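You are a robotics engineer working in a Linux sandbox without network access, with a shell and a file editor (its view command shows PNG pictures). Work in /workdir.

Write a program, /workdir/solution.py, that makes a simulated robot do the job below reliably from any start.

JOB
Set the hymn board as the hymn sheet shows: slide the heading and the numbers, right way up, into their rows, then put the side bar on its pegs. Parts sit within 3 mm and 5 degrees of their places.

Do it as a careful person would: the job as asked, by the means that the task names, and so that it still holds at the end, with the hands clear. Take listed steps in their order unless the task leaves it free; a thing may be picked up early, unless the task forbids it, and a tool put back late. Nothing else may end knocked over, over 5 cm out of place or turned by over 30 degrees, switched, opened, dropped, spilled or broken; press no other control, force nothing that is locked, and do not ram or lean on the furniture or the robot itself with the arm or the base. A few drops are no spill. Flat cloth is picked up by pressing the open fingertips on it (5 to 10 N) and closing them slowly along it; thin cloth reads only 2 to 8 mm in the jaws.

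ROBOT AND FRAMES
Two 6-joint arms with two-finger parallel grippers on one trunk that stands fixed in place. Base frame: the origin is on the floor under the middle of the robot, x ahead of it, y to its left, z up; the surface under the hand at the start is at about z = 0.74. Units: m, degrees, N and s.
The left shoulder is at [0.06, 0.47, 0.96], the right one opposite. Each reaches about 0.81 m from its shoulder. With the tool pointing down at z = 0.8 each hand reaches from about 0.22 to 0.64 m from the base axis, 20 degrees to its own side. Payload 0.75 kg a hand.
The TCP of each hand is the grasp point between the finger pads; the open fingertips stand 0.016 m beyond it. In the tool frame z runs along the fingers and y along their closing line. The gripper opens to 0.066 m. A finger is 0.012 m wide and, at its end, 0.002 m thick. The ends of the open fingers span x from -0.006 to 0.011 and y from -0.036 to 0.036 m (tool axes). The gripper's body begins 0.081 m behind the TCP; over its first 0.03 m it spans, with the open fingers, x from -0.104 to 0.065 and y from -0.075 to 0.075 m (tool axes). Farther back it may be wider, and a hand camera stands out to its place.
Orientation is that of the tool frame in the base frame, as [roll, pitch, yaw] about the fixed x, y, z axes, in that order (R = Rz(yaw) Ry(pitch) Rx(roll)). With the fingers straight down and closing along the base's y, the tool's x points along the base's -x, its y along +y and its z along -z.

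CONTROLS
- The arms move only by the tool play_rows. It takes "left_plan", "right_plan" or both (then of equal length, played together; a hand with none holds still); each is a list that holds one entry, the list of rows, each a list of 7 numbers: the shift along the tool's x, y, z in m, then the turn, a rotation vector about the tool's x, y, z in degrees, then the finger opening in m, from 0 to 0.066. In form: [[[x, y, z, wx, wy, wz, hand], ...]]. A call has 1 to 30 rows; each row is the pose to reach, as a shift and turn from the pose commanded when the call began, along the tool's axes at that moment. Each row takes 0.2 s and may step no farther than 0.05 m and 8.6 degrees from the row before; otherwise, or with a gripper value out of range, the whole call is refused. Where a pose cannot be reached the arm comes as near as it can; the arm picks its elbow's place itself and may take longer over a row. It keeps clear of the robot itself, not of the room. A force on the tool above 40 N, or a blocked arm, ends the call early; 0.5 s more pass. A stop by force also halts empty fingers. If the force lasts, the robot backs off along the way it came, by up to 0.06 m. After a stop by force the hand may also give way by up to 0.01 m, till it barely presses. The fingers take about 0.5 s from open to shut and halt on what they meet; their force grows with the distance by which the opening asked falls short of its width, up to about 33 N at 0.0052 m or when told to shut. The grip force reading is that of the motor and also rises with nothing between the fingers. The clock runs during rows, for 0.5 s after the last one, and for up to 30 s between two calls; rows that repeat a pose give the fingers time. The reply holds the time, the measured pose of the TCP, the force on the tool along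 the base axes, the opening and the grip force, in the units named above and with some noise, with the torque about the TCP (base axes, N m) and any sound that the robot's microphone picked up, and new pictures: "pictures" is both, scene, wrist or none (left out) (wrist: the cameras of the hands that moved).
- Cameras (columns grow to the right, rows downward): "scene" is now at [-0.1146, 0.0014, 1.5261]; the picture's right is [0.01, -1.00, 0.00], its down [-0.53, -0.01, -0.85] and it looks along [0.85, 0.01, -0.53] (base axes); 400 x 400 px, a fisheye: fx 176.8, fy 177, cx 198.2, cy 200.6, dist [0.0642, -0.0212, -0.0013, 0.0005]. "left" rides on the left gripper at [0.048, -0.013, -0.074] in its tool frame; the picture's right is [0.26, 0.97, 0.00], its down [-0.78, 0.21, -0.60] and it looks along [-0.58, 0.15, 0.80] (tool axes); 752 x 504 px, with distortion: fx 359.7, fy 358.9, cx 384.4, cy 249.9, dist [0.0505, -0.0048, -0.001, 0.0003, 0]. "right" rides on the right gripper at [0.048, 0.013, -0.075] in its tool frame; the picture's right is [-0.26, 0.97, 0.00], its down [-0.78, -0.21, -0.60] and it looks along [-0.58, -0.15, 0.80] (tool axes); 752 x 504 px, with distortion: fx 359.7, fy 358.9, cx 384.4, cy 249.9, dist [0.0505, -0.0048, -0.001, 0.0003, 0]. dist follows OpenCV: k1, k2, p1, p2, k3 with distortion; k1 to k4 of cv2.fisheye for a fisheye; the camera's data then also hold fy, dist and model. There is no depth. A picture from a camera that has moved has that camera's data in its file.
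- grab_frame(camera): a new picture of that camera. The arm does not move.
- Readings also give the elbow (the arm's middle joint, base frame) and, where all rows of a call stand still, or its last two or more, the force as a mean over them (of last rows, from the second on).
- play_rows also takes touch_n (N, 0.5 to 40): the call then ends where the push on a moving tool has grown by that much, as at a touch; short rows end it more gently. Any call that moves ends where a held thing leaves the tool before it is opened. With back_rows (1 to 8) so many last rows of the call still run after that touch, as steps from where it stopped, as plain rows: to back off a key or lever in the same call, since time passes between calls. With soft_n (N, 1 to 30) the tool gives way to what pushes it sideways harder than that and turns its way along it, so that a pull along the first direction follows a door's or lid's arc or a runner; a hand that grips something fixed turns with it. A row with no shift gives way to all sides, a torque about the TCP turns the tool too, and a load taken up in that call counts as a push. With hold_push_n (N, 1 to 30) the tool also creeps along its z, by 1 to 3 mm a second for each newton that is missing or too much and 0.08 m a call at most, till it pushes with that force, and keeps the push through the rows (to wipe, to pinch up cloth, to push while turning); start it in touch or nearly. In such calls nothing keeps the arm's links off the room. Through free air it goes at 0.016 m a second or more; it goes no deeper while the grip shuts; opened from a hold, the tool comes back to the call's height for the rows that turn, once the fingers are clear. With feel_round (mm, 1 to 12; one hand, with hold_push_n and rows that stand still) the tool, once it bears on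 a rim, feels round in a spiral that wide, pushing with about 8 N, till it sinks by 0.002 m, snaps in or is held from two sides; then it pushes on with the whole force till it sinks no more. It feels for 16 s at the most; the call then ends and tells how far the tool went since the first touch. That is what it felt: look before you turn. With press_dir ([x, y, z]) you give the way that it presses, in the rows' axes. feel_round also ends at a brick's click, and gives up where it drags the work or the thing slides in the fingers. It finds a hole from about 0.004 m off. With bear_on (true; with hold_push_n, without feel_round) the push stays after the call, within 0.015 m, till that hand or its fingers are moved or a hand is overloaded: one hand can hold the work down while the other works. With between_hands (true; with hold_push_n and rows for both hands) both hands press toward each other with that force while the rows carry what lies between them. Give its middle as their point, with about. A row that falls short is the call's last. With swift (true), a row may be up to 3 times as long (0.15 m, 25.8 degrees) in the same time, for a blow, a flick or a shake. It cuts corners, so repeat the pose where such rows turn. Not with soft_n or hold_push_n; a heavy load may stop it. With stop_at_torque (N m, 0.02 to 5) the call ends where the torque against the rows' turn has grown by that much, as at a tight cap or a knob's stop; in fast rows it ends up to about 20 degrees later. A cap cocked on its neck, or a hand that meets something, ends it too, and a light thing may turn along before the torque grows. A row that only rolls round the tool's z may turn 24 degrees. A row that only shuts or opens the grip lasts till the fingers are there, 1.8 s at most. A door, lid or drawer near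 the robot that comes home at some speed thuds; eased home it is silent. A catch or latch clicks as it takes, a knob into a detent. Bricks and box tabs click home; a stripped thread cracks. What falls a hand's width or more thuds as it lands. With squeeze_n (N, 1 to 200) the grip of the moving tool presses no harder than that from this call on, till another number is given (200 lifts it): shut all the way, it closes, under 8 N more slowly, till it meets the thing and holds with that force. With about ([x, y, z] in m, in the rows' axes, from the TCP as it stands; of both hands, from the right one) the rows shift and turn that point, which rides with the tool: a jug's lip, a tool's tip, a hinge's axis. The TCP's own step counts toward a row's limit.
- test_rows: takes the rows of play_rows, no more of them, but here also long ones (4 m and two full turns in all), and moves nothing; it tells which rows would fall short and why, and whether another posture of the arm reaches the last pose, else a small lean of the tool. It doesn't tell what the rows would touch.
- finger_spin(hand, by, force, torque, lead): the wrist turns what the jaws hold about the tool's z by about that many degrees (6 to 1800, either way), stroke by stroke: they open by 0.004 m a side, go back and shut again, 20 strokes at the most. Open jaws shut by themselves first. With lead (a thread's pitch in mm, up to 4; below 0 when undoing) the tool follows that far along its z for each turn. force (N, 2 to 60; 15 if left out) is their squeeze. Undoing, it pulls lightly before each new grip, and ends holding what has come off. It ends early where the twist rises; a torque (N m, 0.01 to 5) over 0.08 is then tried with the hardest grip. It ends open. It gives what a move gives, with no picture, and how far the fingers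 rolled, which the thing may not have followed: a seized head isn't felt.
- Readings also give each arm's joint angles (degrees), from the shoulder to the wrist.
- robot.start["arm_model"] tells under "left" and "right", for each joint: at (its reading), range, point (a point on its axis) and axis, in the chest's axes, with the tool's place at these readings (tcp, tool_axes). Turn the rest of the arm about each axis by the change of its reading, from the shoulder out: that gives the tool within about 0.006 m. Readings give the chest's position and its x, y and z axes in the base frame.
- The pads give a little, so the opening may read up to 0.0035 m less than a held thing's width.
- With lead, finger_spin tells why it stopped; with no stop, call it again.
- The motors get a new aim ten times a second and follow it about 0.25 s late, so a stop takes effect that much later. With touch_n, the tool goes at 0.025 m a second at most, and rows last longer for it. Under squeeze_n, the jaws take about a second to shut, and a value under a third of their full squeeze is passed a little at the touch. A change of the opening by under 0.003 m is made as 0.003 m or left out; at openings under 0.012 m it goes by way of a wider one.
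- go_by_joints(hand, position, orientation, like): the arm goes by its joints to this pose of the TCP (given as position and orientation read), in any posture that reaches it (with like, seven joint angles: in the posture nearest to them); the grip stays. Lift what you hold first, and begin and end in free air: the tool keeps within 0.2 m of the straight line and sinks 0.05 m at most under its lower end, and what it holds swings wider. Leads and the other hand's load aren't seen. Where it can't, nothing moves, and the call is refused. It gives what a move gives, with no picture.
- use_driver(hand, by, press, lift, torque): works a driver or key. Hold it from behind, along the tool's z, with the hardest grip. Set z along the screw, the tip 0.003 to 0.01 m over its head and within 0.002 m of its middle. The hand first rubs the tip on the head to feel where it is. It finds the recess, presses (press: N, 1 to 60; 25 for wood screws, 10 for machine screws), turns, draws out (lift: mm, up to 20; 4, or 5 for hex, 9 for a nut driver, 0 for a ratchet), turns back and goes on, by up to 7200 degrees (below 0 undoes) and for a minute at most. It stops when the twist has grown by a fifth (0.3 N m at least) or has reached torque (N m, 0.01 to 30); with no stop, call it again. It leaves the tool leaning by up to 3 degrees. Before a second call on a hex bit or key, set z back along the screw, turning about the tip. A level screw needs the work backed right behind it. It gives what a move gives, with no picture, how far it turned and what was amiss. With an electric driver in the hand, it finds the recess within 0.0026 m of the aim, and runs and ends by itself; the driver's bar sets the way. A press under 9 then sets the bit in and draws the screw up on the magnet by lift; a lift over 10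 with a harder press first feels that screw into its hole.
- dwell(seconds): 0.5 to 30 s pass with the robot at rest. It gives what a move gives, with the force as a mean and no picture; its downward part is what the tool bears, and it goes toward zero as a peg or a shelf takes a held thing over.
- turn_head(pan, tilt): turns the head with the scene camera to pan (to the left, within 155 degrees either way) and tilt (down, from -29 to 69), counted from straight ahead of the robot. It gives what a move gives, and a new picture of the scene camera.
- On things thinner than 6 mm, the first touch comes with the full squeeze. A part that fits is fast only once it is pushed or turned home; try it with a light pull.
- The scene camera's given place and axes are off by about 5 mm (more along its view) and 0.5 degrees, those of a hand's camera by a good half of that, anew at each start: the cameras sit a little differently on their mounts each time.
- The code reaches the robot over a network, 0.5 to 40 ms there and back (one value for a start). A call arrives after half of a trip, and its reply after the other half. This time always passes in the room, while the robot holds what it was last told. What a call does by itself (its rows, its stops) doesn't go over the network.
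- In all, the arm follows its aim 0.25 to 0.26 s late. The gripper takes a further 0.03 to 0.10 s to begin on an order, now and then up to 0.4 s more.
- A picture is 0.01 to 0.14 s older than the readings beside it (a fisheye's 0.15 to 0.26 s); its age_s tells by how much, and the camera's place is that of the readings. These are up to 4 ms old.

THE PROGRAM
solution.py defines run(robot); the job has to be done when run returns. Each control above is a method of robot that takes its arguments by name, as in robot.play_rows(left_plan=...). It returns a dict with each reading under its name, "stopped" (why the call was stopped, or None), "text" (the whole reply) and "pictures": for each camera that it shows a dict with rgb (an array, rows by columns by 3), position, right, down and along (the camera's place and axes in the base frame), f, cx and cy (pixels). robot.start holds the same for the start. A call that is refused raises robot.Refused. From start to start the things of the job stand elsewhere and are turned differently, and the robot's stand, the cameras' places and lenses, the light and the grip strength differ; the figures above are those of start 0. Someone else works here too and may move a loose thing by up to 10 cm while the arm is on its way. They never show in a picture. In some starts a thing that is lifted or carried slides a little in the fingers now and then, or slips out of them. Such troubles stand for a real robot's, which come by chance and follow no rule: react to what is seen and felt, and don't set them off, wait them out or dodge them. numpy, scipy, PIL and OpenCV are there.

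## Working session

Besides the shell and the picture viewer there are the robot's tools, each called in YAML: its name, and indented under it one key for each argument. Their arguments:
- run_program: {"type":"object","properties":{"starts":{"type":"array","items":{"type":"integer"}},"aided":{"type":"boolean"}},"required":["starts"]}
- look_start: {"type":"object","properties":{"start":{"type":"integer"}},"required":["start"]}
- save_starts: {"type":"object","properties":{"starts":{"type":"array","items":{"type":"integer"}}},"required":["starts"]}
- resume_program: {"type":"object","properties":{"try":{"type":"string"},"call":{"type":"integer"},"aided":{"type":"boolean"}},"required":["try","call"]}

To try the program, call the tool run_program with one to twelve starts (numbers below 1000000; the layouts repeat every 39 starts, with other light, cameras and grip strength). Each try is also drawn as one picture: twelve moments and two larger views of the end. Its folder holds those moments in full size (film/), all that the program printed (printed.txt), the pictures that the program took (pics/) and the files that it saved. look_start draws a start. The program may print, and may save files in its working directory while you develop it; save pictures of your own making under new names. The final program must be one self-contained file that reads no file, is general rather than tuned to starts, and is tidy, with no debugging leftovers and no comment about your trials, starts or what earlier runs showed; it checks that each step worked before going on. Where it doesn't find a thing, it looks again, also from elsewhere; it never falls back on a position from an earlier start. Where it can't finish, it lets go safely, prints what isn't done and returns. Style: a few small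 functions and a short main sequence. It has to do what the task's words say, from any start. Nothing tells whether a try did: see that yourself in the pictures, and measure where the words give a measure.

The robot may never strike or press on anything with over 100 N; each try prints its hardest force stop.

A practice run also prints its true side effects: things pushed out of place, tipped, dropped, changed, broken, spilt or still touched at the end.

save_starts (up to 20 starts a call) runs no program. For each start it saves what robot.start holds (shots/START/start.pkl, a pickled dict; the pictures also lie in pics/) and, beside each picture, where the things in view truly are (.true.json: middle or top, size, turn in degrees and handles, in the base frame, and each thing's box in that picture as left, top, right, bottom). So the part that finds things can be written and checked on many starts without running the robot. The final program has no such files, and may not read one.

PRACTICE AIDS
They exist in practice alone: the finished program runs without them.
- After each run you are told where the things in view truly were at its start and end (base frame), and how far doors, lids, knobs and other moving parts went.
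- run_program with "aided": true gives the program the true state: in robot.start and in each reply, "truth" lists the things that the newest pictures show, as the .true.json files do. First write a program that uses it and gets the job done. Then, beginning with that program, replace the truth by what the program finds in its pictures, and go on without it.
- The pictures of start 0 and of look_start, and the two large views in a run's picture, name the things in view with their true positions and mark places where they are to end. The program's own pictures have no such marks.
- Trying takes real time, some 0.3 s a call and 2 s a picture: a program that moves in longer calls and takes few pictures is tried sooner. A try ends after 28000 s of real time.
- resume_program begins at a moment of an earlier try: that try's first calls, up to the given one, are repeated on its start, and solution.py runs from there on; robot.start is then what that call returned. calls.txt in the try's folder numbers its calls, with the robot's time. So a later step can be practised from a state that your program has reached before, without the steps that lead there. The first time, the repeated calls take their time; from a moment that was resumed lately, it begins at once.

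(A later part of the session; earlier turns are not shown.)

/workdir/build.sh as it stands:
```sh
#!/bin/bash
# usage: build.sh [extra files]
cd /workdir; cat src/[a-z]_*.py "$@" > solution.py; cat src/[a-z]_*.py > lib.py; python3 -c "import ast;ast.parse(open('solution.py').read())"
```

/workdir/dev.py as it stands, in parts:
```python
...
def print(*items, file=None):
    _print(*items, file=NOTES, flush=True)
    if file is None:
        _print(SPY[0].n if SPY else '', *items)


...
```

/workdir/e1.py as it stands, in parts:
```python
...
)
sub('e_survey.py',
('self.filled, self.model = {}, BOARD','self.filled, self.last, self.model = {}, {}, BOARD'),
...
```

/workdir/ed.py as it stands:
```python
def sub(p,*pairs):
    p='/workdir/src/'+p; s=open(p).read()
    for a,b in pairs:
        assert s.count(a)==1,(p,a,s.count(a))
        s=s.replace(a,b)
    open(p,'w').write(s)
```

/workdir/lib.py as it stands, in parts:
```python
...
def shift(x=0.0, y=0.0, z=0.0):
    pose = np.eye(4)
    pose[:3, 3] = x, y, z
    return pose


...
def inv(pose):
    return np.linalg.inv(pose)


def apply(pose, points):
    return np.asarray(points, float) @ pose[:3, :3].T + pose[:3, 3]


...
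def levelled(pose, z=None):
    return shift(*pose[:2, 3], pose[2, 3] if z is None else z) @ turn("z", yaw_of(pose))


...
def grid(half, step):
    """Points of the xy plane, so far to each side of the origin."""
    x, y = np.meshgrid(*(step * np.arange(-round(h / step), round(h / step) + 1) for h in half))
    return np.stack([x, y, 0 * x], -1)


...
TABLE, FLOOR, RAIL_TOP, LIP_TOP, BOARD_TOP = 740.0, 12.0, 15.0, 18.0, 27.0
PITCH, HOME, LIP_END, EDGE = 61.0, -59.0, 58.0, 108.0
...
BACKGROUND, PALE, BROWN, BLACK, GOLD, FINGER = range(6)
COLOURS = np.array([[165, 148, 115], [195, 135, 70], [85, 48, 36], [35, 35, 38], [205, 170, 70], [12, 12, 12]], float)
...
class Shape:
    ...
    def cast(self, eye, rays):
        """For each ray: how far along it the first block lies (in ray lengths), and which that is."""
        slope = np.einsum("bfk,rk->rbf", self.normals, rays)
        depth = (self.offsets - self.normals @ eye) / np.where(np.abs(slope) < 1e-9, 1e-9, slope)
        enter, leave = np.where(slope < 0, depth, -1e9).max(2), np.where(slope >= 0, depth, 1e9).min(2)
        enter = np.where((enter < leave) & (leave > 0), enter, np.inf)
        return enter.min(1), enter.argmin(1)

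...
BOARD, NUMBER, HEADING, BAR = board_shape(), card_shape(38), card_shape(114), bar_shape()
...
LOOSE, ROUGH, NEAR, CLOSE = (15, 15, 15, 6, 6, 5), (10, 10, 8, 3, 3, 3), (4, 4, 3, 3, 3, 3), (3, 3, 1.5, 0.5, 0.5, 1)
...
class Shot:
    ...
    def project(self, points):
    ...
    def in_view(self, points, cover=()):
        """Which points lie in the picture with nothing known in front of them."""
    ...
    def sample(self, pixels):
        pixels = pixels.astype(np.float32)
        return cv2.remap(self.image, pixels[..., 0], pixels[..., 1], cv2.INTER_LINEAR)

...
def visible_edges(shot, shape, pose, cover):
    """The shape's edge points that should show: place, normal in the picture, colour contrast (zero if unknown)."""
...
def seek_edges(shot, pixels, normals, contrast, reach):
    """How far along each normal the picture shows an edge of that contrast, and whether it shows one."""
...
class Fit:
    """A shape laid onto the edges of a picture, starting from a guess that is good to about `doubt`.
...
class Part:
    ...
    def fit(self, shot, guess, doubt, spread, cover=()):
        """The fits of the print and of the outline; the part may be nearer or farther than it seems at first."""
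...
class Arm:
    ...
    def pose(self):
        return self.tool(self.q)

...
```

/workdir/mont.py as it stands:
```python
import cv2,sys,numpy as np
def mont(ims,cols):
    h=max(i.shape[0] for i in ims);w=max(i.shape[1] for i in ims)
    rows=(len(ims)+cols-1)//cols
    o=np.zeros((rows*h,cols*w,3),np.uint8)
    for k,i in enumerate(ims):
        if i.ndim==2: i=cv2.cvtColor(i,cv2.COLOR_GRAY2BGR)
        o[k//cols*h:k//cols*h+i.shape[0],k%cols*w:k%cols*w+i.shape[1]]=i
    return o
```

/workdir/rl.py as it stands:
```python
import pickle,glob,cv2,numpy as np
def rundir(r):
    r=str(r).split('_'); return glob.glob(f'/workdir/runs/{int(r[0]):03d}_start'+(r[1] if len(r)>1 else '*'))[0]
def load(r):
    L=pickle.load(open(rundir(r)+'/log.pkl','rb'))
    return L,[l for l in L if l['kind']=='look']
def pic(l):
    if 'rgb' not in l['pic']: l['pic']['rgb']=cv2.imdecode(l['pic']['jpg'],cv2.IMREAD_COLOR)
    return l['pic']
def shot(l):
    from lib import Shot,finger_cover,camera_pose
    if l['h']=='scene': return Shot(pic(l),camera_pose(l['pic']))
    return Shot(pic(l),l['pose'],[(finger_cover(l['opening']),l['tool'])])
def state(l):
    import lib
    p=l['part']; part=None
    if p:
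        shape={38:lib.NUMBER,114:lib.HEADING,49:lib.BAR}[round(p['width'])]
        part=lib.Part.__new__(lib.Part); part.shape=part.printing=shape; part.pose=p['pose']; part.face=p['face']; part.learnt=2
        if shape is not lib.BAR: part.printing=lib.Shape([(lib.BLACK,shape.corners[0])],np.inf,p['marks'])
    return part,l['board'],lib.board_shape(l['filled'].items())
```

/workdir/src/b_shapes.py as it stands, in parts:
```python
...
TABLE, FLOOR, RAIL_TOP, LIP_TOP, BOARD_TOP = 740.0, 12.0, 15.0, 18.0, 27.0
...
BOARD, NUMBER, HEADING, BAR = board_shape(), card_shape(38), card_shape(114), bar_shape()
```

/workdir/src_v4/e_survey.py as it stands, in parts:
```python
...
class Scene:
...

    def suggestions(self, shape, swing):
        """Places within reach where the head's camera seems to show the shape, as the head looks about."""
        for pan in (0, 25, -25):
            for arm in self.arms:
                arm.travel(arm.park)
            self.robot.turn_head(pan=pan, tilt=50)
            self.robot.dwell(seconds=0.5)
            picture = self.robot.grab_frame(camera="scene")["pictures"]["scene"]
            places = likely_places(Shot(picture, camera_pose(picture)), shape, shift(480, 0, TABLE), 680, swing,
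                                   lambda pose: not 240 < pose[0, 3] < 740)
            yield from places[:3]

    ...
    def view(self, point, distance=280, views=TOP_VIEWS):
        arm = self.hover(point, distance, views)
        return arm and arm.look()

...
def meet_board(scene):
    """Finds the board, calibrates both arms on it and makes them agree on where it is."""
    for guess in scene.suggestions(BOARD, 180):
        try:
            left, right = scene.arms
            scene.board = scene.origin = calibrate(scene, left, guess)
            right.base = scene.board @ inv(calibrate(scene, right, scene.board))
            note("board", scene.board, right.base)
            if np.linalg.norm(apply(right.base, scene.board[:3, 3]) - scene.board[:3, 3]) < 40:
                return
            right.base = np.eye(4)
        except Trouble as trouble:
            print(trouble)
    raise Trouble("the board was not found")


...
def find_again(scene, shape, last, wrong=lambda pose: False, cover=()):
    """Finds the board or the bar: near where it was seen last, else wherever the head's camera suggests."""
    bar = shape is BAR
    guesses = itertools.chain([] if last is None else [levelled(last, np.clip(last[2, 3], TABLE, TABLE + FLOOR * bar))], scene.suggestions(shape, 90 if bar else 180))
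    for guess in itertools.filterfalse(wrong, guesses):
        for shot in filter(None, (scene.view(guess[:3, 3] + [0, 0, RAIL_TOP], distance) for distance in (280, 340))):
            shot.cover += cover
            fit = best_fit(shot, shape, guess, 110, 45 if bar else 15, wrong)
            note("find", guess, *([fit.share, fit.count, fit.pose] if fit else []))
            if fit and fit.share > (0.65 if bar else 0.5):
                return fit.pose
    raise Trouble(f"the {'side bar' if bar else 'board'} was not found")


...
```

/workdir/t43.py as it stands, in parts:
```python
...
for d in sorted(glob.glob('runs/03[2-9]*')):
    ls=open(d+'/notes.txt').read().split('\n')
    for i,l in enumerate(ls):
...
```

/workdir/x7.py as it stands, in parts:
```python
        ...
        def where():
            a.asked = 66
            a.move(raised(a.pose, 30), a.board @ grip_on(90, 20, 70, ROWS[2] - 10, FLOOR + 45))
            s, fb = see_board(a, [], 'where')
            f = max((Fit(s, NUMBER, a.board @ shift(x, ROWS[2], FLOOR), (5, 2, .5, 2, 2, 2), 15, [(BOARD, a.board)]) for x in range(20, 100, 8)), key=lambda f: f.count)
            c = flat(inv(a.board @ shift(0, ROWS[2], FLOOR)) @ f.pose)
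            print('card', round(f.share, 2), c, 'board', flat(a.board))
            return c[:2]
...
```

View /workdir/v/a.png

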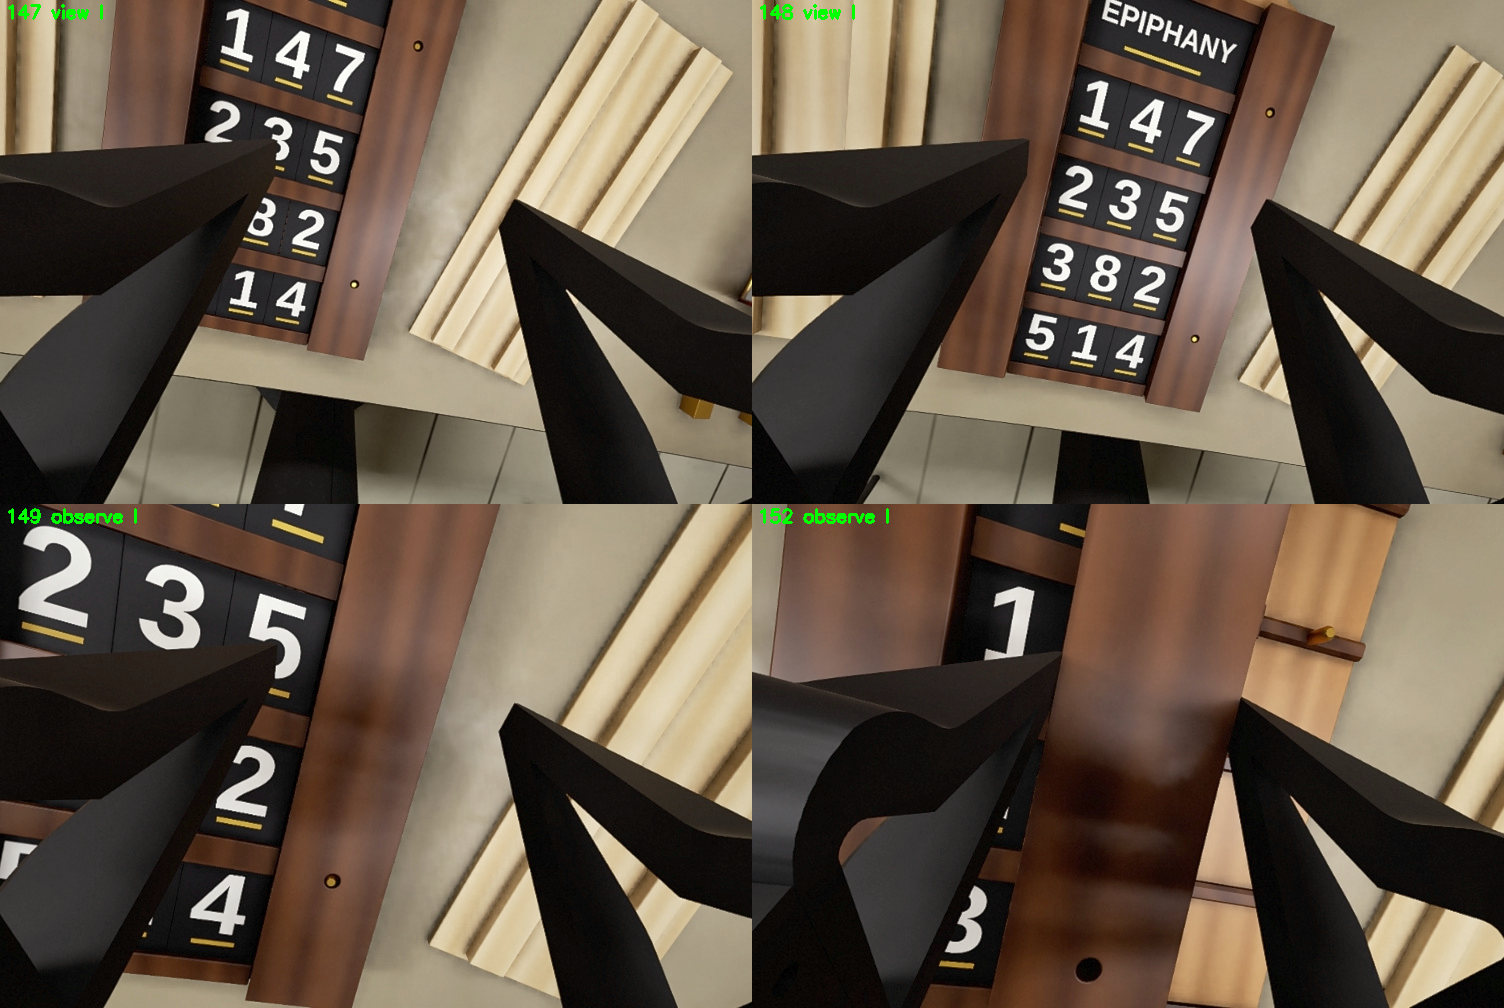

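```bash
cd /workdir && cat > rowtest.py <<'E'
import sys,re,glob,numpy as np
from rl import *
import lib
from lib import *
def agreement(shot, shape, pose, points):
    eye = apply(inv(pose), shot.pose[:3, 3])
    depth, number = shape.cast(eye, apply(inv(pose), points) - eye)
    colours = COLOURS[np.where(np.isinf(depth), BACKGROUND, shape.tones[number])]
    return np.corrcoef(colours.ravel(), shot.sample(shot.project(points)[None]).ravel())[0, 1]
def P6(v):
    p=shift(*v[:3]); p[:3,:3]=Rotation.from_euler('xyz',v[3:],degrees=True).as_matrix(); return p
for d in sys.argv[1:]:
    r=d.split('/')[-1].replace('_start','_')
    L,P=load(r)
    out=[]
    for line in open(d+'/notes.txt'):
        m=re.match(r'(\d+)/(\d+) find \[(.*?)\] (\S+) (\d+) \[(.*?)\]',line)
        if not m: continue
        i=int(m[2]); fit=P6(np.array(m[6].split(),float))
        nxt=[l for l in P[i:] if 'board' in l]
        if not nxt: continue
        st=nxt[0]
        if np.linalg.norm((st['board']-fit)[:2,3])>8: continue
        part,board,model=state(st)
        s=shot(P[i])
        if part and part.shape is BAR: s.cover+=[(BAR,part.pose)]
        pts=apply(fit,grid((EDGE,240),5).reshape(-1,3)+[0,0,RAIL_TOP]); pts=pts[s.in_view(pts)]
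        c=[agreement(s,model,fit@shift(0,k*PITCH),pts) for k in (-1,0,1)]
        out.append(f"{i}:{c[1]:.2f}({c[1]-max(c[0],c[2]):+.2f})")
    print(r,' '.join(out),flush=True)
E
./build.sh dev.py && python3 rowtest.py runs/035* runs/034* runs/033*
```

```text
035_94 129:0.50(+0.10) 132:0.50(+0.10) 135:0.50(+0.10) 148:0.04(-0.08) 164:0.44(+0.23) 173:0.34(+0.08)
034_79 18:0.48(-0.17) 20:0.48(-0.16) 94:0.58(+0.09) 97:0.59(+0.10) 99:0.57(+0.10) 123:0.52(+0.05) 130:0.30(+0.08)
034_81 19:0.60(-0.03) 23:0.60(-0.04) 26:0.60(-0.04) 29:0.60(-0.04) 32:0.60(-0.05) 35:0.60(-0.04) 54:0.59(+0.14) 153:0.38(+0.00) 157:0.36(-0.00) 161:0.38(-0.00) 165:0.38(+0.00) 168:0.36(-0.00) 172:0.36(-0.01) 176:0.37(-0.01) 180:0.36(-0.01) 184:0.37(-0.01) 193:0.09(+0.02)
034_82 112:0.23(-0.26) 124:0.16(-0.25) 126:0.46(+0.06) 139:0.45(+0.01) 149:0.41(+0.01) 157:0.56(+0.06) 165:0.15(+0.01)
034_84 40:0.61(+0.13) 104:0.47(+0.09) 110:0.25(-0.20) 123:0.21(-0.16) 132:0.24(-0.16) 134:0.52(+0.11) 145:0.35(+0.10)
034_85 17:0.49(-0.12) 30:0.43(-0.11) 80:0.58(+0.10) 82:0.58(+0.10) 84:0.59(+0.11) 86:0.59(+0.10) 88:0.60(+0.11) 90:0.61(+0.11) 135:0.46(+0.10) 137:0.49(+0.11) 140:0.50(+0.11) 145:0.47(+0.11) 155:0.31(+0.09)
034_88 19:0.56(-0.12) 21:0.55(-0.12) 74:0.49(+0.07) 122:0.28(-0.11) 129:0.40(-0.03) 137:-0.07(-0.10)
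034_89 153:0.37(-0.02) 160:0.53(+0.05) 168:0.06(+0.03)
034_90 86:0.65(+0.16) 89:0.64(+0.15) 160:0.55(+0.16) 167:0.66(+0.17) 175:0.39(+0.16)
034_91 18:0.52(-0.07) 20:0.61(-0.02) 88:0.60(+0.14) 91:0.65(+0.16) 134:0.51(+0.10) 170:0.50(+0.09) 177:0.65(+0.10) 185:0.24(+0.07)
034_93 67:0.62(+0.14) 88:0.61(+0.13) 97:0.59(+0.13) 140:0.52(+0.13) 188:0.46(+0.14) 195:0.59(+0.15) 203:0.28(+0.12)
034_94 15:0.58(-0.06) 17:0.59(-0.04) 22:0.59(-0.04) 25:0.59(-0.05) 53:0.52(+0.08) 58:0.51(+0.08) 106:0.62(+0.16) 130:0.16(-0.26) 133:0.33(-0.11) 150:0.23(-0.09) 157:0.32(-0.08) 159:0.36(-0.03) 162:0.51(+0.10) 166:0.51(+0.11) 169:0.51(+0.11) 172:0.53(+0.11) 175:0.52(+0.11) 178:0.53(+0.11) 181:0.53(+0.11) 189:0.33(+0.09)
034_96 18:0.42(-0.14) 52:0.35(+0.04) 71:0.30(+0.03) 81:0.58(+0.12) 129:0.48(+0.05) 144:0.53(+0.11) 146:0.51(+0.08) 149:0.52(+0.08) 154:0.50(+0.06) 159:0.49(+0.05) 164:0.42(-0.03) 178:0.41(-0.02) 189:0.43(-0.00) 198:0.16(+0.05)
033_2 63:0.54(+0.16) 148:0.35(-0.10) 150:0.21(-0.20) 152:0.31(-0.15) 154:0.33(-0.15) 167:0.46(-0.00) 169:0.34(-0.01) 178:0.50(+0.08) 186:0.02(-0.03)
033_44 86:0.41(+0.12) 104:0.24(+0.04) 106:0.20(+0.03) 108:0.18(+0.03) 139:0.18(+0.03) 168:0.38(+0.09) 175:0.25(+0.07)
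033_47 18:0.56(-0.09) 136:0.40(+0.10) 147:0.59(+0.19) 195:0.52(+0.09) 203:0.24(+0.13)
033_48 18:0.49(-0.14) 20:0.52(-0.11) 22:0.53(-0.11) 68:0.56(+0.16) 70:0.51(+0.13) 72:0.48(+0.11) 74:0.42(+0.08) 99:0.36(+0.10) 101:0.36(+0.09) 128:0.25(-0.25) 130:0.25(-0.24)
033_53 23:0.73(+0.01) 115:0.28(-0.17) 133:0.52(+0.10) 140:0.29(+0.07)
033_69 16:0.64(-0.05) 65:0.56(+0.15) 88:0.55(+0.14) 116:0.35(-0.13) 118:0.35(-0.12) 120:0.38(-0.09) 122:0.38(-0.09) 124:0.38(-0.09) 126:0.38(-0.09) 128:0.38(-0.09) 130:0.38(-0.09) 144:0.29(-0.09) 151:0.28(-0.09) 161:0.64(+0.14) 163:0.55(+0.12) 165:0.49(+0.09) 172:0.58(+0.08) 181:0.23(+0.05)
```

```bash
cd /workdir && cat > t1.py <<'E'
from rl import *
from lib import *
from rowtest import P6
L,P=load('35_94')
ims=[]
for i,g in ((148,[559.3,108.8,740,0,0,-91.9]),):
  part,board,model=state(P[149])
  s=shot(P[i]); s.cover+=[(BAR,part.pose)]
  for k in (0,1):
    f=Fit(s,model,P6(g)@shift(0,61*k),ROUGH,20)
    print(f.share,f.count,f.pose[:3,3])
    pts,n,c=visible_edges(s,model,f.pose,())
    px=s.project(apply(f.pose,pts)); gap,found=seek_edges(s,px,n,c,2.5)
    im=cv2.resize(pic(P[i])['rgb'][:,:,::-1],None,fx=2,fy=2)
    for p,ok in zip(px,found&(abs(gap)<1)): cv2.circle(im,tuple((p*2+.5).astype(int)),2,(0,255,0) if ok else (0,0,255),-1)
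    ims.append(im[:900,300:1250])
cv2.imwrite('v/a.png',np.hstack(ims))
E
python3 t1.py
```

```text
0.5700757575757576 301 [558.33982489 109.82858515 743.05117532]
0.6528735632183909 284 [619.10352475 108.08095237 744.08266262]
```

View /workdir/v/a.png

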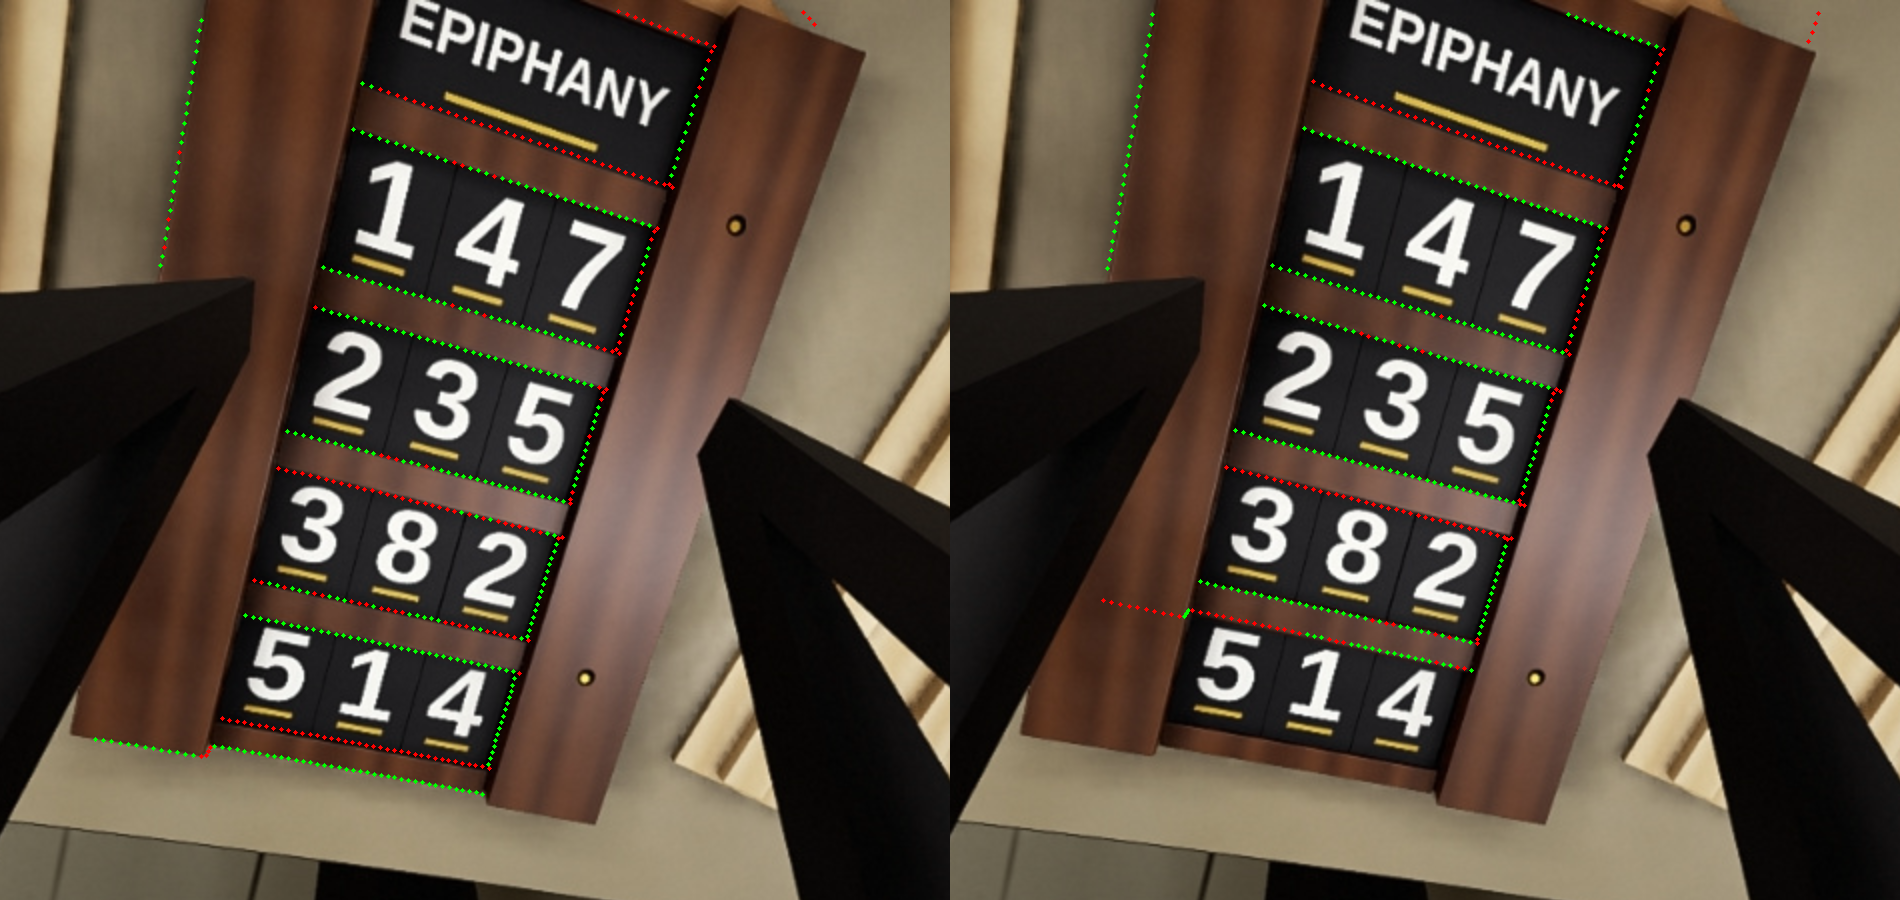

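```bash
cd /workdir && cat > rowtest2.py <<'E'
import sys,re,glob,numpy as np
from rl import *
from lib import *
def P6(v):
    p=shift(*v[:3]); p[:3,:3]=Rotation.from_euler('xyz',v[3:],degrees=True).as_matrix(); return p
for d in sys.argv[1:]:
    r=d.split('/')[-1].replace('_start','_')
    L,P=load(r)
    out=[]
    for line in open(d+'/notes.txt'):
        m=re.match(r'(\d+)/(\d+) find \[(.*?)\] (\S+) (\d+) \[(.*?)\]',line)
        if not m: continue
        i=int(m[2]); fit=P6(np.array(m[6].split(),float))
        nxt=[l for l in P[i:] if 'board' in l]
        if not nxt: continue
        st=nxt[0]
        if np.linalg.norm((st['board']-fit)[:2,3])>8: continue
        part,board,model=state(st)
        s=shot(P[i]); b=''
        if part and part.shape is BAR:
            s.cover+=[(BAR,part.pose)]; b='B' if abs((inv(fit)@part.pose)[0,3])<120 else ''
        F=[Fit(s,model,levelled(fit,TABLE)@shift(0,k*PITCH),ROUGH,20) for k in (-1,0,1)]
        a=[f.share*f.count+1 for f in F]; c=[f.count+1 for f in F]
        out.append(f"{i}{b}:{a[1]/max(a[0],a[2]):.2f}/{c[1]/max(c[0],c[2]):.2f}"+(f"[{F[1].share:.2f}]" if b else ''))
    print(r,' '.join(out),flush=True)
E
(python3 rowtest2.py runs/035* runs/034* > o1.txt & python3 rowtest2.py runs/033* runs/032* > o2.txt; wait); cat o1.txt o2.txt
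```

```text
035_94 129:1.35/1.29 132:1.32/1.27 135:1.23/1.23 148B:0.92/0.87[0.64] 164B:1.36/1.26[0.56] 173B:0.79/0.98[0.44]
034_79 18:1.34/1.17 20:1.37/1.18 94:1.76/1.43 97:1.81/1.22 99:1.88/1.41 123:1.29/1.24 130B:0.97/1.05[0.52]
034_81 19:1.46/1.30 23:1.61/1.36 26:1.53/1.28 29:1.52/1.27 32:1.50/1.27 35:1.52/1.34 54:2.12/1.58 153:1.51/1.25 157:1.32/1.23 161:1.60/1.33 165:1.45/1.17 168:1.53/1.29 172:1.41/1.25 176:1.52/1.23 180:1.45/1.29 184:1.47/1.21 193B:1.60/1.27[0.68]
034_82 112:1.07/1.14 124:1.05/1.13 126:1.38/1.31 139:1.45/1.31 149:1.56/1.32 157B:1.42/1.29[0.75] 165B:0.85/1.02[0.48]
034_84 40:2.56/1.51 104:1.87/1.52 110:1.92/1.39 123:1.73/1.38 132:1.60/1.35 134:1.33/1.29 145B:1.07/1.11[0.53]
034_85 17:1.45/1.33 30:1.54/1.38 80:2.05/1.52 82:2.05/1.59 84:2.05/1.60 86:2.04/1.59 88:2.08/1.46 90:2.15/1.58 135:1.54/1.36 137:1.35/1.27 140:1.38/1.29 145:1.30/1.22 155B:1.42/1.23[0.60]
034_88 19:1.52/1.31 21:1.59/1.36 74:1.79/1.37 122:1.36/1.29 129B:1.27/1.14[0.73] 137B:1.10/0.89[0.53]
034_89 153:1.48/1.16 160B:1.50/1.21[0.75] 168B:1.47/1.16[0.63]
034_90 86:2.34/1.75 89:2.35/1.72 160:1.51/1.23 167B:1.56/1.24[0.74] 175B:1.45/1.25[0.61]
034_91 18:1.59/1.15 20:1.56/1.30 88:2.48/1.63 91:2.49/1.47 134:1.82/1.30 170:1.46/1.18 177B:1.64/1.25[0.67] 185B:1.59/1.14[0.54]
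034_93 67:2.14/1.65 88:2.50/1.58 97:2.26/1.50 140:2.26/1.50 188:1.63/1.30 195B:1.54/1.31[0.79] 203B:1.35/1.34[0.60]
034_94 15:1.40/1.25 17:1.40/1.32 22:1.46/1.34 25:1.46/1.31 53:1.95/1.56 58:2.00/1.58 106:2.63/1.57 130:1.21/1.26 133:2.04/1.28 150:1.52/1.37 157:1.55/1.30 159:1.84/1.44 162:1.60/1.41 166:1.42/1.33 169:1.34/1.29 172:1.44/1.34 175:1.44/1.34 178:1.36/1.30 181:1.42/1.33 189B:1.65/1.43[0.60]
034_96 18:1.08/1.17 52:1.19/1.23 71:1.58/1.41 81:1.96/1.55 129:1.86/1.35 144:1.58/1.29 146:1.78/1.21 149:1.69/1.29 154:1.72/1.18 159:1.75/1.19 164:1.82/1.27 178:1.55/1.30 189:1.55/1.27 198B:1.35/1.06[0.61]
033_2 63:3.48/2.08 148:2.27/1.62 150:1.75/1.41 152:1.88/1.44 154:2.06/1.58 167:1.92/1.52 169:1.84/1.41 178B:1.85/1.38[0.68] 186B:1.38/1.31[0.58]
033_44 86:3.44/1.67 104:2.88/1.57 106:2.58/1.48 108:2.60/1.52 139:2.61/1.49 168:1.71/1.29 175B:1.70/1.36[0.53]
033_47 18:1.53/1.30 136:2.29/1.56 147:1.86/1.30 195B:1.87/1.42[0.72] 203B:1.40/1.28[0.57]
033_48 18:1.37/1.23 20:1.44/1.30 22:1.39/1.26 68:3.40/2.01 70:3.69/2.12 72:3.49/2.05 74:2.67/1.81 99:2.58/1.80 101:2.44/1.47 128:1.63/1.42 130:1.57/1.40
033_53 23:1.54/1.35 115:1.81/1.46 133:1.31/1.21 140B:1.37/1.11[0.56]
033_69 16:1.49/1.27 65:2.44/1.73 88:2.25/1.54 116:1.71/1.46 118:1.95/1.50 120:1.76/1.47 122:1.54/1.37 124:1.70/1.44 126:1.71/1.45 128:1.66/1.42 130:1.63/1.41 144:1.58/1.40 151:1.36/1.29 161:2.16/1.58 163:2.26/1.61 165:1.54/1.30 172B:1.29/1.24[0.72] 181B:1.52/1.24[0.58]
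032_0 101:1.85/1.50 114:1.45/1.32
032_17 166:1.70/1.44
032_2 45:3.24/1.90 53:2.81/1.87 57:2.84/1.88 61:2.86/1.89 65:2.77/1.85 146:2.58/1.79 149:2.88/1.83 152:2.99/1.86 155:2.87/1.81 158:2.94/1.76 161:3.15/1.77 164:3.08/1.81 167:2.92/1.88 170:2.65/1.81 173:3.18/1.89 176:3.10/1.87 179:3.04/1.83 182:2.79/1.86 185:2.77/1.79 188:3.03/1.91 191:3.05/1.80 194:2.83/1.76
032_5 94:2.44/1.55 132:2.43/1.49 134:2.55/1.47 153:1.91/1.24 167:1.95/1.24 170:1.91/1.23 186:2.01/1.26 202:1.98/1.25 218:2.11/1.29
032_7 17:1.44/1.35 19:1.45/1.31 22:1.42/1.29 25:1.41/1.31 28:1.43/1.34 31:1.46/1.35 34:1.46/1.35 37:1.47/1.36 40:1.52/1.35 43:1.37/1.31 46:1.55/1.39 49:1.51/1.37 52:1.52/1.36 55:1.44/1.34 58:1.45/1.32 61:1.36/1.30 64:1.44/1.34 67:1.42/1.33
032_9 
```

```bash
cd /workdir && python3 - <<'E'
s=open('rowtest2.py').read()
a=s.index("        F=[Fit"); b=s.index("    print(r,")
s=s[:a]+'''        def sup(pose,reach):
            pts,n,c=visible_edges(s,model,pose,())
            gap,found=seek_edges(s,s.project(apply(pose,pts)),n,c,reach)
            return found.sum()*found.mean()+1
        F=[Fit(s,model,levelled(fit,TABLE)@shift(0,k*PITCH),ROUGH,20) for k in (-1,0,1)]
        a=[sup(f.pose,2.5) for f in F]; c=[sup(fit@shift(0,k*PITCH),2.5) for k in (-1,0,1)]
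        d=[sup(F[2].pose@shift(0,k*PITCH),2.5) for k in (-2,-1,0)]
        out.append((a[1]/max(a[0],a[2]),c[1]/max(c[0],c[2]),d[1]/max(d[0],d[2]),f"{i}{b}"))
    print(r,*[' '.join(f"{o[3]}:{o[k]:.2f}" for o in sorted(out,key=lambda o:o[k])[:3])+' |' for k in range(3)],flush=True)
'''
open('rowtest3.py','w').write(s)
E
(python3 rowtest3.py runs/035* runs/034* > o1.txt & python3 rowtest3.py runs/033* > o2.txt; wait); cat o1.txt o2.txt
```

```text
035_94 148B:0.77 173B:1.32 129:1.35 | 148B:1.05 132:1.48 135:1.49 | 173B:0.83 132:1.20 148B:1.22 |
034_79 123:1.31 20:1.36 18:1.37 | 20:1.33 18:1.35 130B:1.39 | 130B:0.74 123:1.26 18:1.31 |
034_81 157:1.41 184:1.41 168:1.43 | 19:1.44 180:1.46 35:1.46 | 193B:1.08 29:1.35 35:1.36 |
034_82 124:1.05 165B:1.25 157B:1.35 | 124:1.14 112:1.22 157B:1.37 | 165B:0.85 124:1.06 112:1.08 |
034_84 145B:1.35 132:1.39 123:1.62 | 145B:1.54 132:1.58 134:1.59 | 145B:1.05 123:1.41 110:1.44 |
034_85 137:1.30 135:1.41 140:1.44 | 155B:1.33 17:1.46 135:1.46 | 155B:0.89 137:1.14 145:1.24 |
034_88 137B:1.17 129B:1.40 122:1.49 | 21:1.45 137B:1.46 129B:1.47 | 137B:1.17 129B:1.28 122:1.32 |
034_89 168B:1.19 153:1.41 160B:1.60 | 160B:1.53 153:1.53 168B:1.85 | 168B:1.22 153:1.40 160B:1.44 |
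034_90 175B:1.37 160:1.45 167B:1.65 | 167B:1.42 160:1.56 175B:1.86 | 175B:1.16 160:1.45 167B:1.50 |
034_91 170:1.42 18:1.52 20:1.52 | 177B:1.49 20:1.50 18:1.52 | 185B:1.08 170:1.35 177B:1.46 |
034_93 203B:1.35 195B:1.52 188:1.61 | 195B:1.59 188:1.70 203B:2.03 | 203B:1.21 195B:1.53 188:1.61 |
034_94 189B:1.31 17:1.34 130:1.34 | 25:1.40 181:1.40 178:1.42 | 189B:0.91 17:1.32 25:1.32 |
034_96 18:1.06 52:1.26 159:1.33 | 18:1.03 52:1.47 159:1.50 | 198B:0.76 159:0.98 18:1.03 |
033_2 186B:1.51 178B:1.65 150:1.72 | 178B:1.78 169:1.78 186B:1.80 | 186B:1.15 178B:1.63 152:1.69 |
033_44 168:1.80 175B:1.87 139:2.15 | 168:1.75 175B:2.05 139:2.12 | 168:1.62 175B:1.73 106:2.00 |
033_47 203B:1.34 18:1.48 195B:1.71 | 18:1.52 195B:1.67 203B:2.00 | 147:1.17 203B:1.18 18:1.49 |
033_48 20:1.40 22:1.41 18:1.42 | 20:1.39 22:1.39 18:1.40 | 99:1.29 18:1.31 130:1.34 |
033_53 133:1.36 140B:1.48 23:1.50 | 23:1.51 133:1.56 140B:1.69 | 140B:0.95 23:1.34 133:1.41 |
033_69 172B:1.25 151:1.30 116:1.41 | 172B:1.33 16:1.44 165:1.53 | 181B:1.09 122:1.22 144:1.26 |
```

```bash
cd /workdir && cat > t2.py <<'E'
from rl import *
from mont import mont
ims=[]
for r,idx in (('34_82',(112,124,165)),('34_96',(18,52)),('34_79',(130,))):
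    L,P=load(r)
    for i in idx:
        im=cv2.resize(pic(P[i])['rgb'][:,:,::-1],None,fx=.75,fy=.75); cv2.putText(im,f'{r} {i}',(5,18),0,.6,(0,255,0),2); ims.append(im)
cv2.imwrite('v/a.png',mont(ims,3))
E
python3 t2.py
```

```text
(no output)
```

View /workdir/v/a.png

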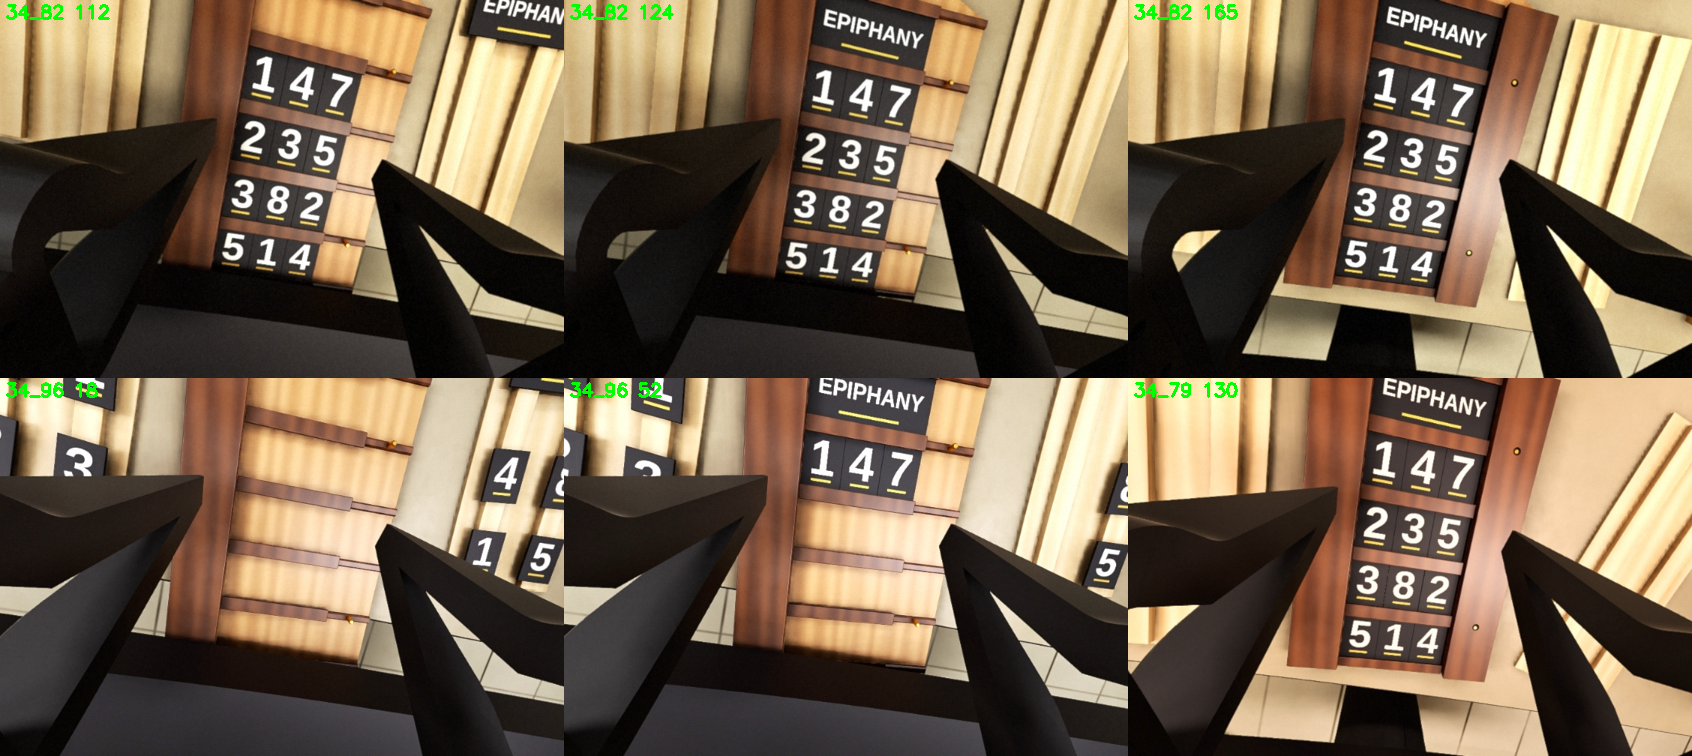

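```bash
cd /workdir && ls shots | tr '\n' ' '; ls shots/0 shots/0/pics; python3 - <<'E'
import json,glob
seen={}
for f in sorted(glob.glob('shots/*/pics/*scene.true.json')):
    d=json.load(open(f))
    things=d if isinstance(d,list) else d.get('things',d)
    for t in things:
        seen.setdefault(t['name'],[]).append((f.split('/')[1],t))
for n,v in seen.items():
    t=v[0][1]
    print(n,len(v),{k:t[k] for k in t if k not in('name','box')})
E
```

```text
0 1 10 11 12 13 14 15 16 17 18 19 2 20 21 22 23 24 25 26 27 28 29 3 30 31 32 33 34 35 36 37 38 39 4 5 6 7 8 9 shots/0:
pics
start.pkl

shots/0/pics:
000_left.json
000_left.png
000_left.true.json
000_right.json
000_right.png
000_right.true.json
000_scene.json
000_scene.png
000_scene.true.json
hymn board 40 {'centre': [0.448, 0.061, 0.754], 'size': [0.216, 0.355, 0.027], 'yaw': -98.0, 'tilt': 0, 'foot_top_z': [0.74, 0.767]}
side bar 40 {'centre': [0.406, 0.461, 0.747], 'size': [0.049, 0.313, 0.015], 'yaw': 85.0, 'tilt': 0, 'foot_top_z': [0.74, 0.755]}
number card 480 {'centre': [0.377, 0.265, 0.754], 'size': [0.038, 0.052, 0.003], 'yaw': -87.0, 'tilt': 0, 'foot_top_z': [0.753, 0.756]}
heading card 40 {'centre': [0.541, -0.154, 0.754], 'size': [0.114, 0.052, 0.003], 'yaw': -88.0, 'tilt': 0, 'foot_top_z': [0.753, 0.756]}
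card rest 39 {'centre': [0.476, -0.155, 0.746], 'size': [0.132, 0.324, 0.013], 'yaw': -89.0, 'tilt': 0, 'foot_top_z': [0.74, 0.753]}
folded teal t-shirt 1 {'centre': [0.558, 0.643, 0.791], 'size': [0.189, 0.229, 0.021], 'yaw': -90.0, 'tilt': 0, 'foot_top_z': [0.779, 0.804]}
```

```bash
cd /workdir && cat > e5.py <<'E'
from ed import sub
sub('e_survey.py',
('''    """Finds the board or the bar: near where it was seen last, else wherever the head's camera suggests."""
    bar = shape is BAR
    guesses = itertools.chain([] if last is None else [levelled(last, np.clip(last[2, 3], TABLE, TABLE + FLOOR * bar))], scene.suggestions(shape, 90 if bar else 180))
    for guess in itertools.filterfalse(wrong, guesses):
        for shot in filter(None, (scene.view(guess[:3, 3] + [0, 0, RAIL_TOP], distance) for distance in (280, 340))):
''','''    """Finds the board or the bar: where it was seen last, where the head's camera suggests, or round about."""
    bar = shape is BAR
    known = [] if last is None else [levelled(last, np.clip(last[2, 3], TABLE, TABLE + FLOOR * bar))]
    about = [scene.origin @ shift(x, y) for y in (0, -90, 70) for x in (-420, 420, -210, 210, 0)]
    for guess in itertools.filterfalse(wrong, itertools.chain(known, scene.suggestions(shape), about)):
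        # The rows all look alike, so the board's gable has to be in the picture.
        aim = apply(guess, [0, 0 if bar else 45, RAIL_TOP])
        for shot in filter(None, (scene.view(aim, distance) for distance in (280, 340))):
'''),
('def suggestions(self, shape, swing):','def suggestions(self, shape):'),
('''shift(480, 0, TABLE), 680, swing,
                                   lambda pose''','''shift(480, 0, TABLE), 680,
                                   90 if shape is BAR else 180, lambda pose'''),
('scene.suggestions(BOARD, 180)','scene.suggestions(BOARD)'))
E
python3 e5.py && ./build.sh dev.py && cat feas3.py | head -60; python3 - <<'E'
import json,glob
for s in range(39):
    d=json.load(open(f'/workdir/shots/{s}/pics/000_scene.true.json'))
    things=d if isinstance(d,list) else d.get('things',d)
    g={t['name']:t for t in things}
    print(s,g['hymn board']['centre'][:2],g['hymn board']['yaw'],g['side bar']['centre'][:2],g['side bar']['yaw'],g['heading card']['centre'][:2])
E
```

```text
exec(open('feas2.py').read().split('mode=sys.argv')[0])
import copy
dx=float(sys.argv[1])
for s in ([int(a) for a in sys.argv[2:]] or range(39)):
    t=time.time()
    sc=Scene(r); B,C,H,Bar=layout(s); sc.board=sc.origin=B; out=[]; sc.arms[1].fence=-H[1,3]+112
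    for a in sc.arms:  # radial reach error
        d=unit(np.r_[B[:2,3]-[60,470*a.side],0]); a.base=shift(*-dx*d)
    def route(part,way):
        o=''
        for k in range(3):
            c,a,g,w=next_leg(sc,sc.board,part,way)
            if np.isinf(c): return o+'INF'
            o+=f'{a.name[0]}{lean(g.hold)}'
            if k==0: c0=c
            if w is way: return o+(f"({c0:.1f})" if c0>6.5 else '')
            part.pose=sc.board@raised(w.poses[-1],1.5)
        return o+'LOOP'
    def shiftb(goal):
        for k in range(6):
            if abs((goal-sc.board)[:3,3]@sc.board[:3,1])<12: return
            c,a,_,hook,end=best_hook(sc,goal)
            if np.isinf(c): out.append('NOHOOK%+.0f'%(goal-sc.board)[0,3]); return
            d=(end-sc.board@hook)[:2,3]; d-=4*unit(d); sc.board=shift(*d)@sc.board; out.append(f'[{d[0]:+.0f}]')
    def card(part,row):
        for k in range(3):
            shiftb(place_to_work(sc,part,row))
            if part.shape is not HEADING or not too_far(sc,sc.board,part,9): break
            else:
                c=best_stroke(sc,part.pose@shift(0,35),part.pose@shift(0,-15))[0]; out.append('draw%.1f'%c); part.pose=part.pose@shift(0,-35)
        out.append((f'H{part.pose[0,3]:.0f}:' if part.shape is HEADING else '')+route(part,way_in(part.shape,row)))
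        e=163 if part.shape is HEADING else 100
        for k in range(4):
            c,_,_,_,end=best_push(sc,sc.board,row,e,43); e=end+5
            if np.isinf(c): out.append('NOPUSH'); break
            if end==43: break
        sc.filled[row]=(0,1)
    h=Part(HEADING,H); last=heading_must_wait(sc,h,[Part(NUMBER,c[1]) for c in C])
    if not last: card(h,ROWS[0])
    for d,row in zip('147235382514',np.repeat(ROWS[1:],3)):
        cs=[c for c in C if c[0]==d]
        c=cs[0] if len(cs)==1 else min(cs,key=lambda c:next_leg(sc,sc.board,Part(NUMBER,c[1]),way_in(NUMBER,row))[0])
        C=[x for x in C if x is not c]; card(Part(NUMBER,c[1]),row)
    if last: card(h,ROWS[0])
    shiftb(sc.origin)
    Bar=Bar@turn('z',0 if Bar[:3,0]@B[:3,0]>0 else 180); out.append('B:'+route(Part(BAR,Bar),way_in(BAR,None)))
    print(s,B[:2,3].round(),*out,round(time.time()-t),flush=True)
0 [0.448, 0.061] -98.0 [0.406, 0.461] 85.0 [0.541, -0.154]
1 [0.431, 0.046] -84.0 [0.438, 0.387] -91.0 [0.49, -0.228]
2 [0.524, -0.062] -86.0 [0.564, 0.336] -105.0 [0.579, -0.3]
3 [0.391, 0.027] -89.0 [0.362, 0.383] 75.0 [0.45, -0.27]
4 [0.434, 0.039] -87.0 [0.408, 0.419] -101.0 [0.499, -0.176]
5 [0.529, 0.098] 95.0 [0.575, 0.463] -84.0 [0.617, -0.123]
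6 [0.436, 0.141] -88.0 [0.482, 0.542] -90.0 [0.53, -0.08]
7 [0.457, 0.115] -90.0 [0.459, 0.458] -98.0 [0.485, -0.097]
8 [0.449, -0.048] -84.0 [0.449, 0.351] -101.0 [0.517, -0.282]
9 [0.583, 0.061] -90.0 [0.621, 0.403] -95.0 [0.635, -0.18]
10 [0.469, 0.05] -89.0 [0.481, 0.455] 87.0 [0.543, -0.19]
11 [0.483, -0.06] -92.0 [0.483, 0.337] -104.0 [0.601, -0.315]
12 [0.456, -0.028] -92.0 [0.402, 0.37] 78.0 [0.53, -0.285]
13 [0.55, -0.044] -86.0 [0.523, 0.367] -86.0 [0.634, -0.288]
14 [0.5, 0.154] -83.0 [0.508, 0.554] 93.0 [0.605, -0.099]
15 [0.451, -0.05] -87.0 [0.432, 0.355] 83.0 [0.47, -0.277]
16 [0.558, 0.122] -89.0 [0.579, 0.494] -93.0 [0.609, -0.148]
17 [0.432, 0.058] 86.0 [0.405, 0.483] -88.0 [0.512, -0.191]
18 [0.431, 0.067] -89.0 [0.418, 0.448] -93.0 [0.52, -0.168]
19 [0.438, 0.112] -95.0 [0.427, 0.512] 91.0 [0.573, -0.103]
20 [0.535, 0.046] -85.0 [0.569, 0.434] -77.0 [0.617, -0.209]
21 [0.479, 0.058] -85.0 [0.482, 0.459] 86.0 [0.532, -0.213]
22 [0.453, -0.024] -89.0 [0.427, 0.39] -111.0 [0.494, -0.251]
23 [0.5, 0.007] -89.0 [0.504, 0.39] -94.0 [0.576, -0.252]
24 [0.372, 0.061] -87.0 [0.378, 0.421] 90.0 [0.446, -0.216]
25 [0.434, 0.007] -84.0 [0.472, 0.402] 105.0 [0.498, -0.249]
26 [0.527, 0.018] -90.0 [0.548, 0.391] -104.0 [0.603, -0.261]
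27 [0.529, 0.108] -84.0 [0.534, 0.457] -84.0 [0.618, -0.169]
28 [0.526, 0.043] -90.0 [0.537, 0.393] -102.0 [0.579, -0.218]
29 [0.454, 0.12] -87.0 [0.404, 0.509] -73.0 [0.506, -0.149]
30 [0.55, 0.117] -89.0 [0.542, 0.452] -90.0 [0.641, -0.151]
31 [0.494, -0.023] -91.0 [0.45, 0.33] -101.0 [0.582, -0.275]
32 [0.526, 0.095] -86.0 [0.576, 0.475] -104.0 [0.604, -0.15]
33 [0.501, 0.07] -89.0 [0.45, 0.439] -108.0 [0.544, -0.13]
34 [0.477, 0.022] -86.0 [0.527, 0.392] -84.0 [0.575, -0.229]
35 [0.417, 0.151] -90.0 [0.409, 0.506] -85.0 [0.503, -0.06]
36 [0.447, -0.012] -91.0 [0.449, 0.38] -103.0 [0.527, -0.259]
37 [0.474, 0.063] -92.0 [0.455, 0.441] -107.0 [0.558, -0.21]
38 [0.549, -0.004] -92.0 [0.57, 0.398] 75.0 [0.575, -0.205]
```

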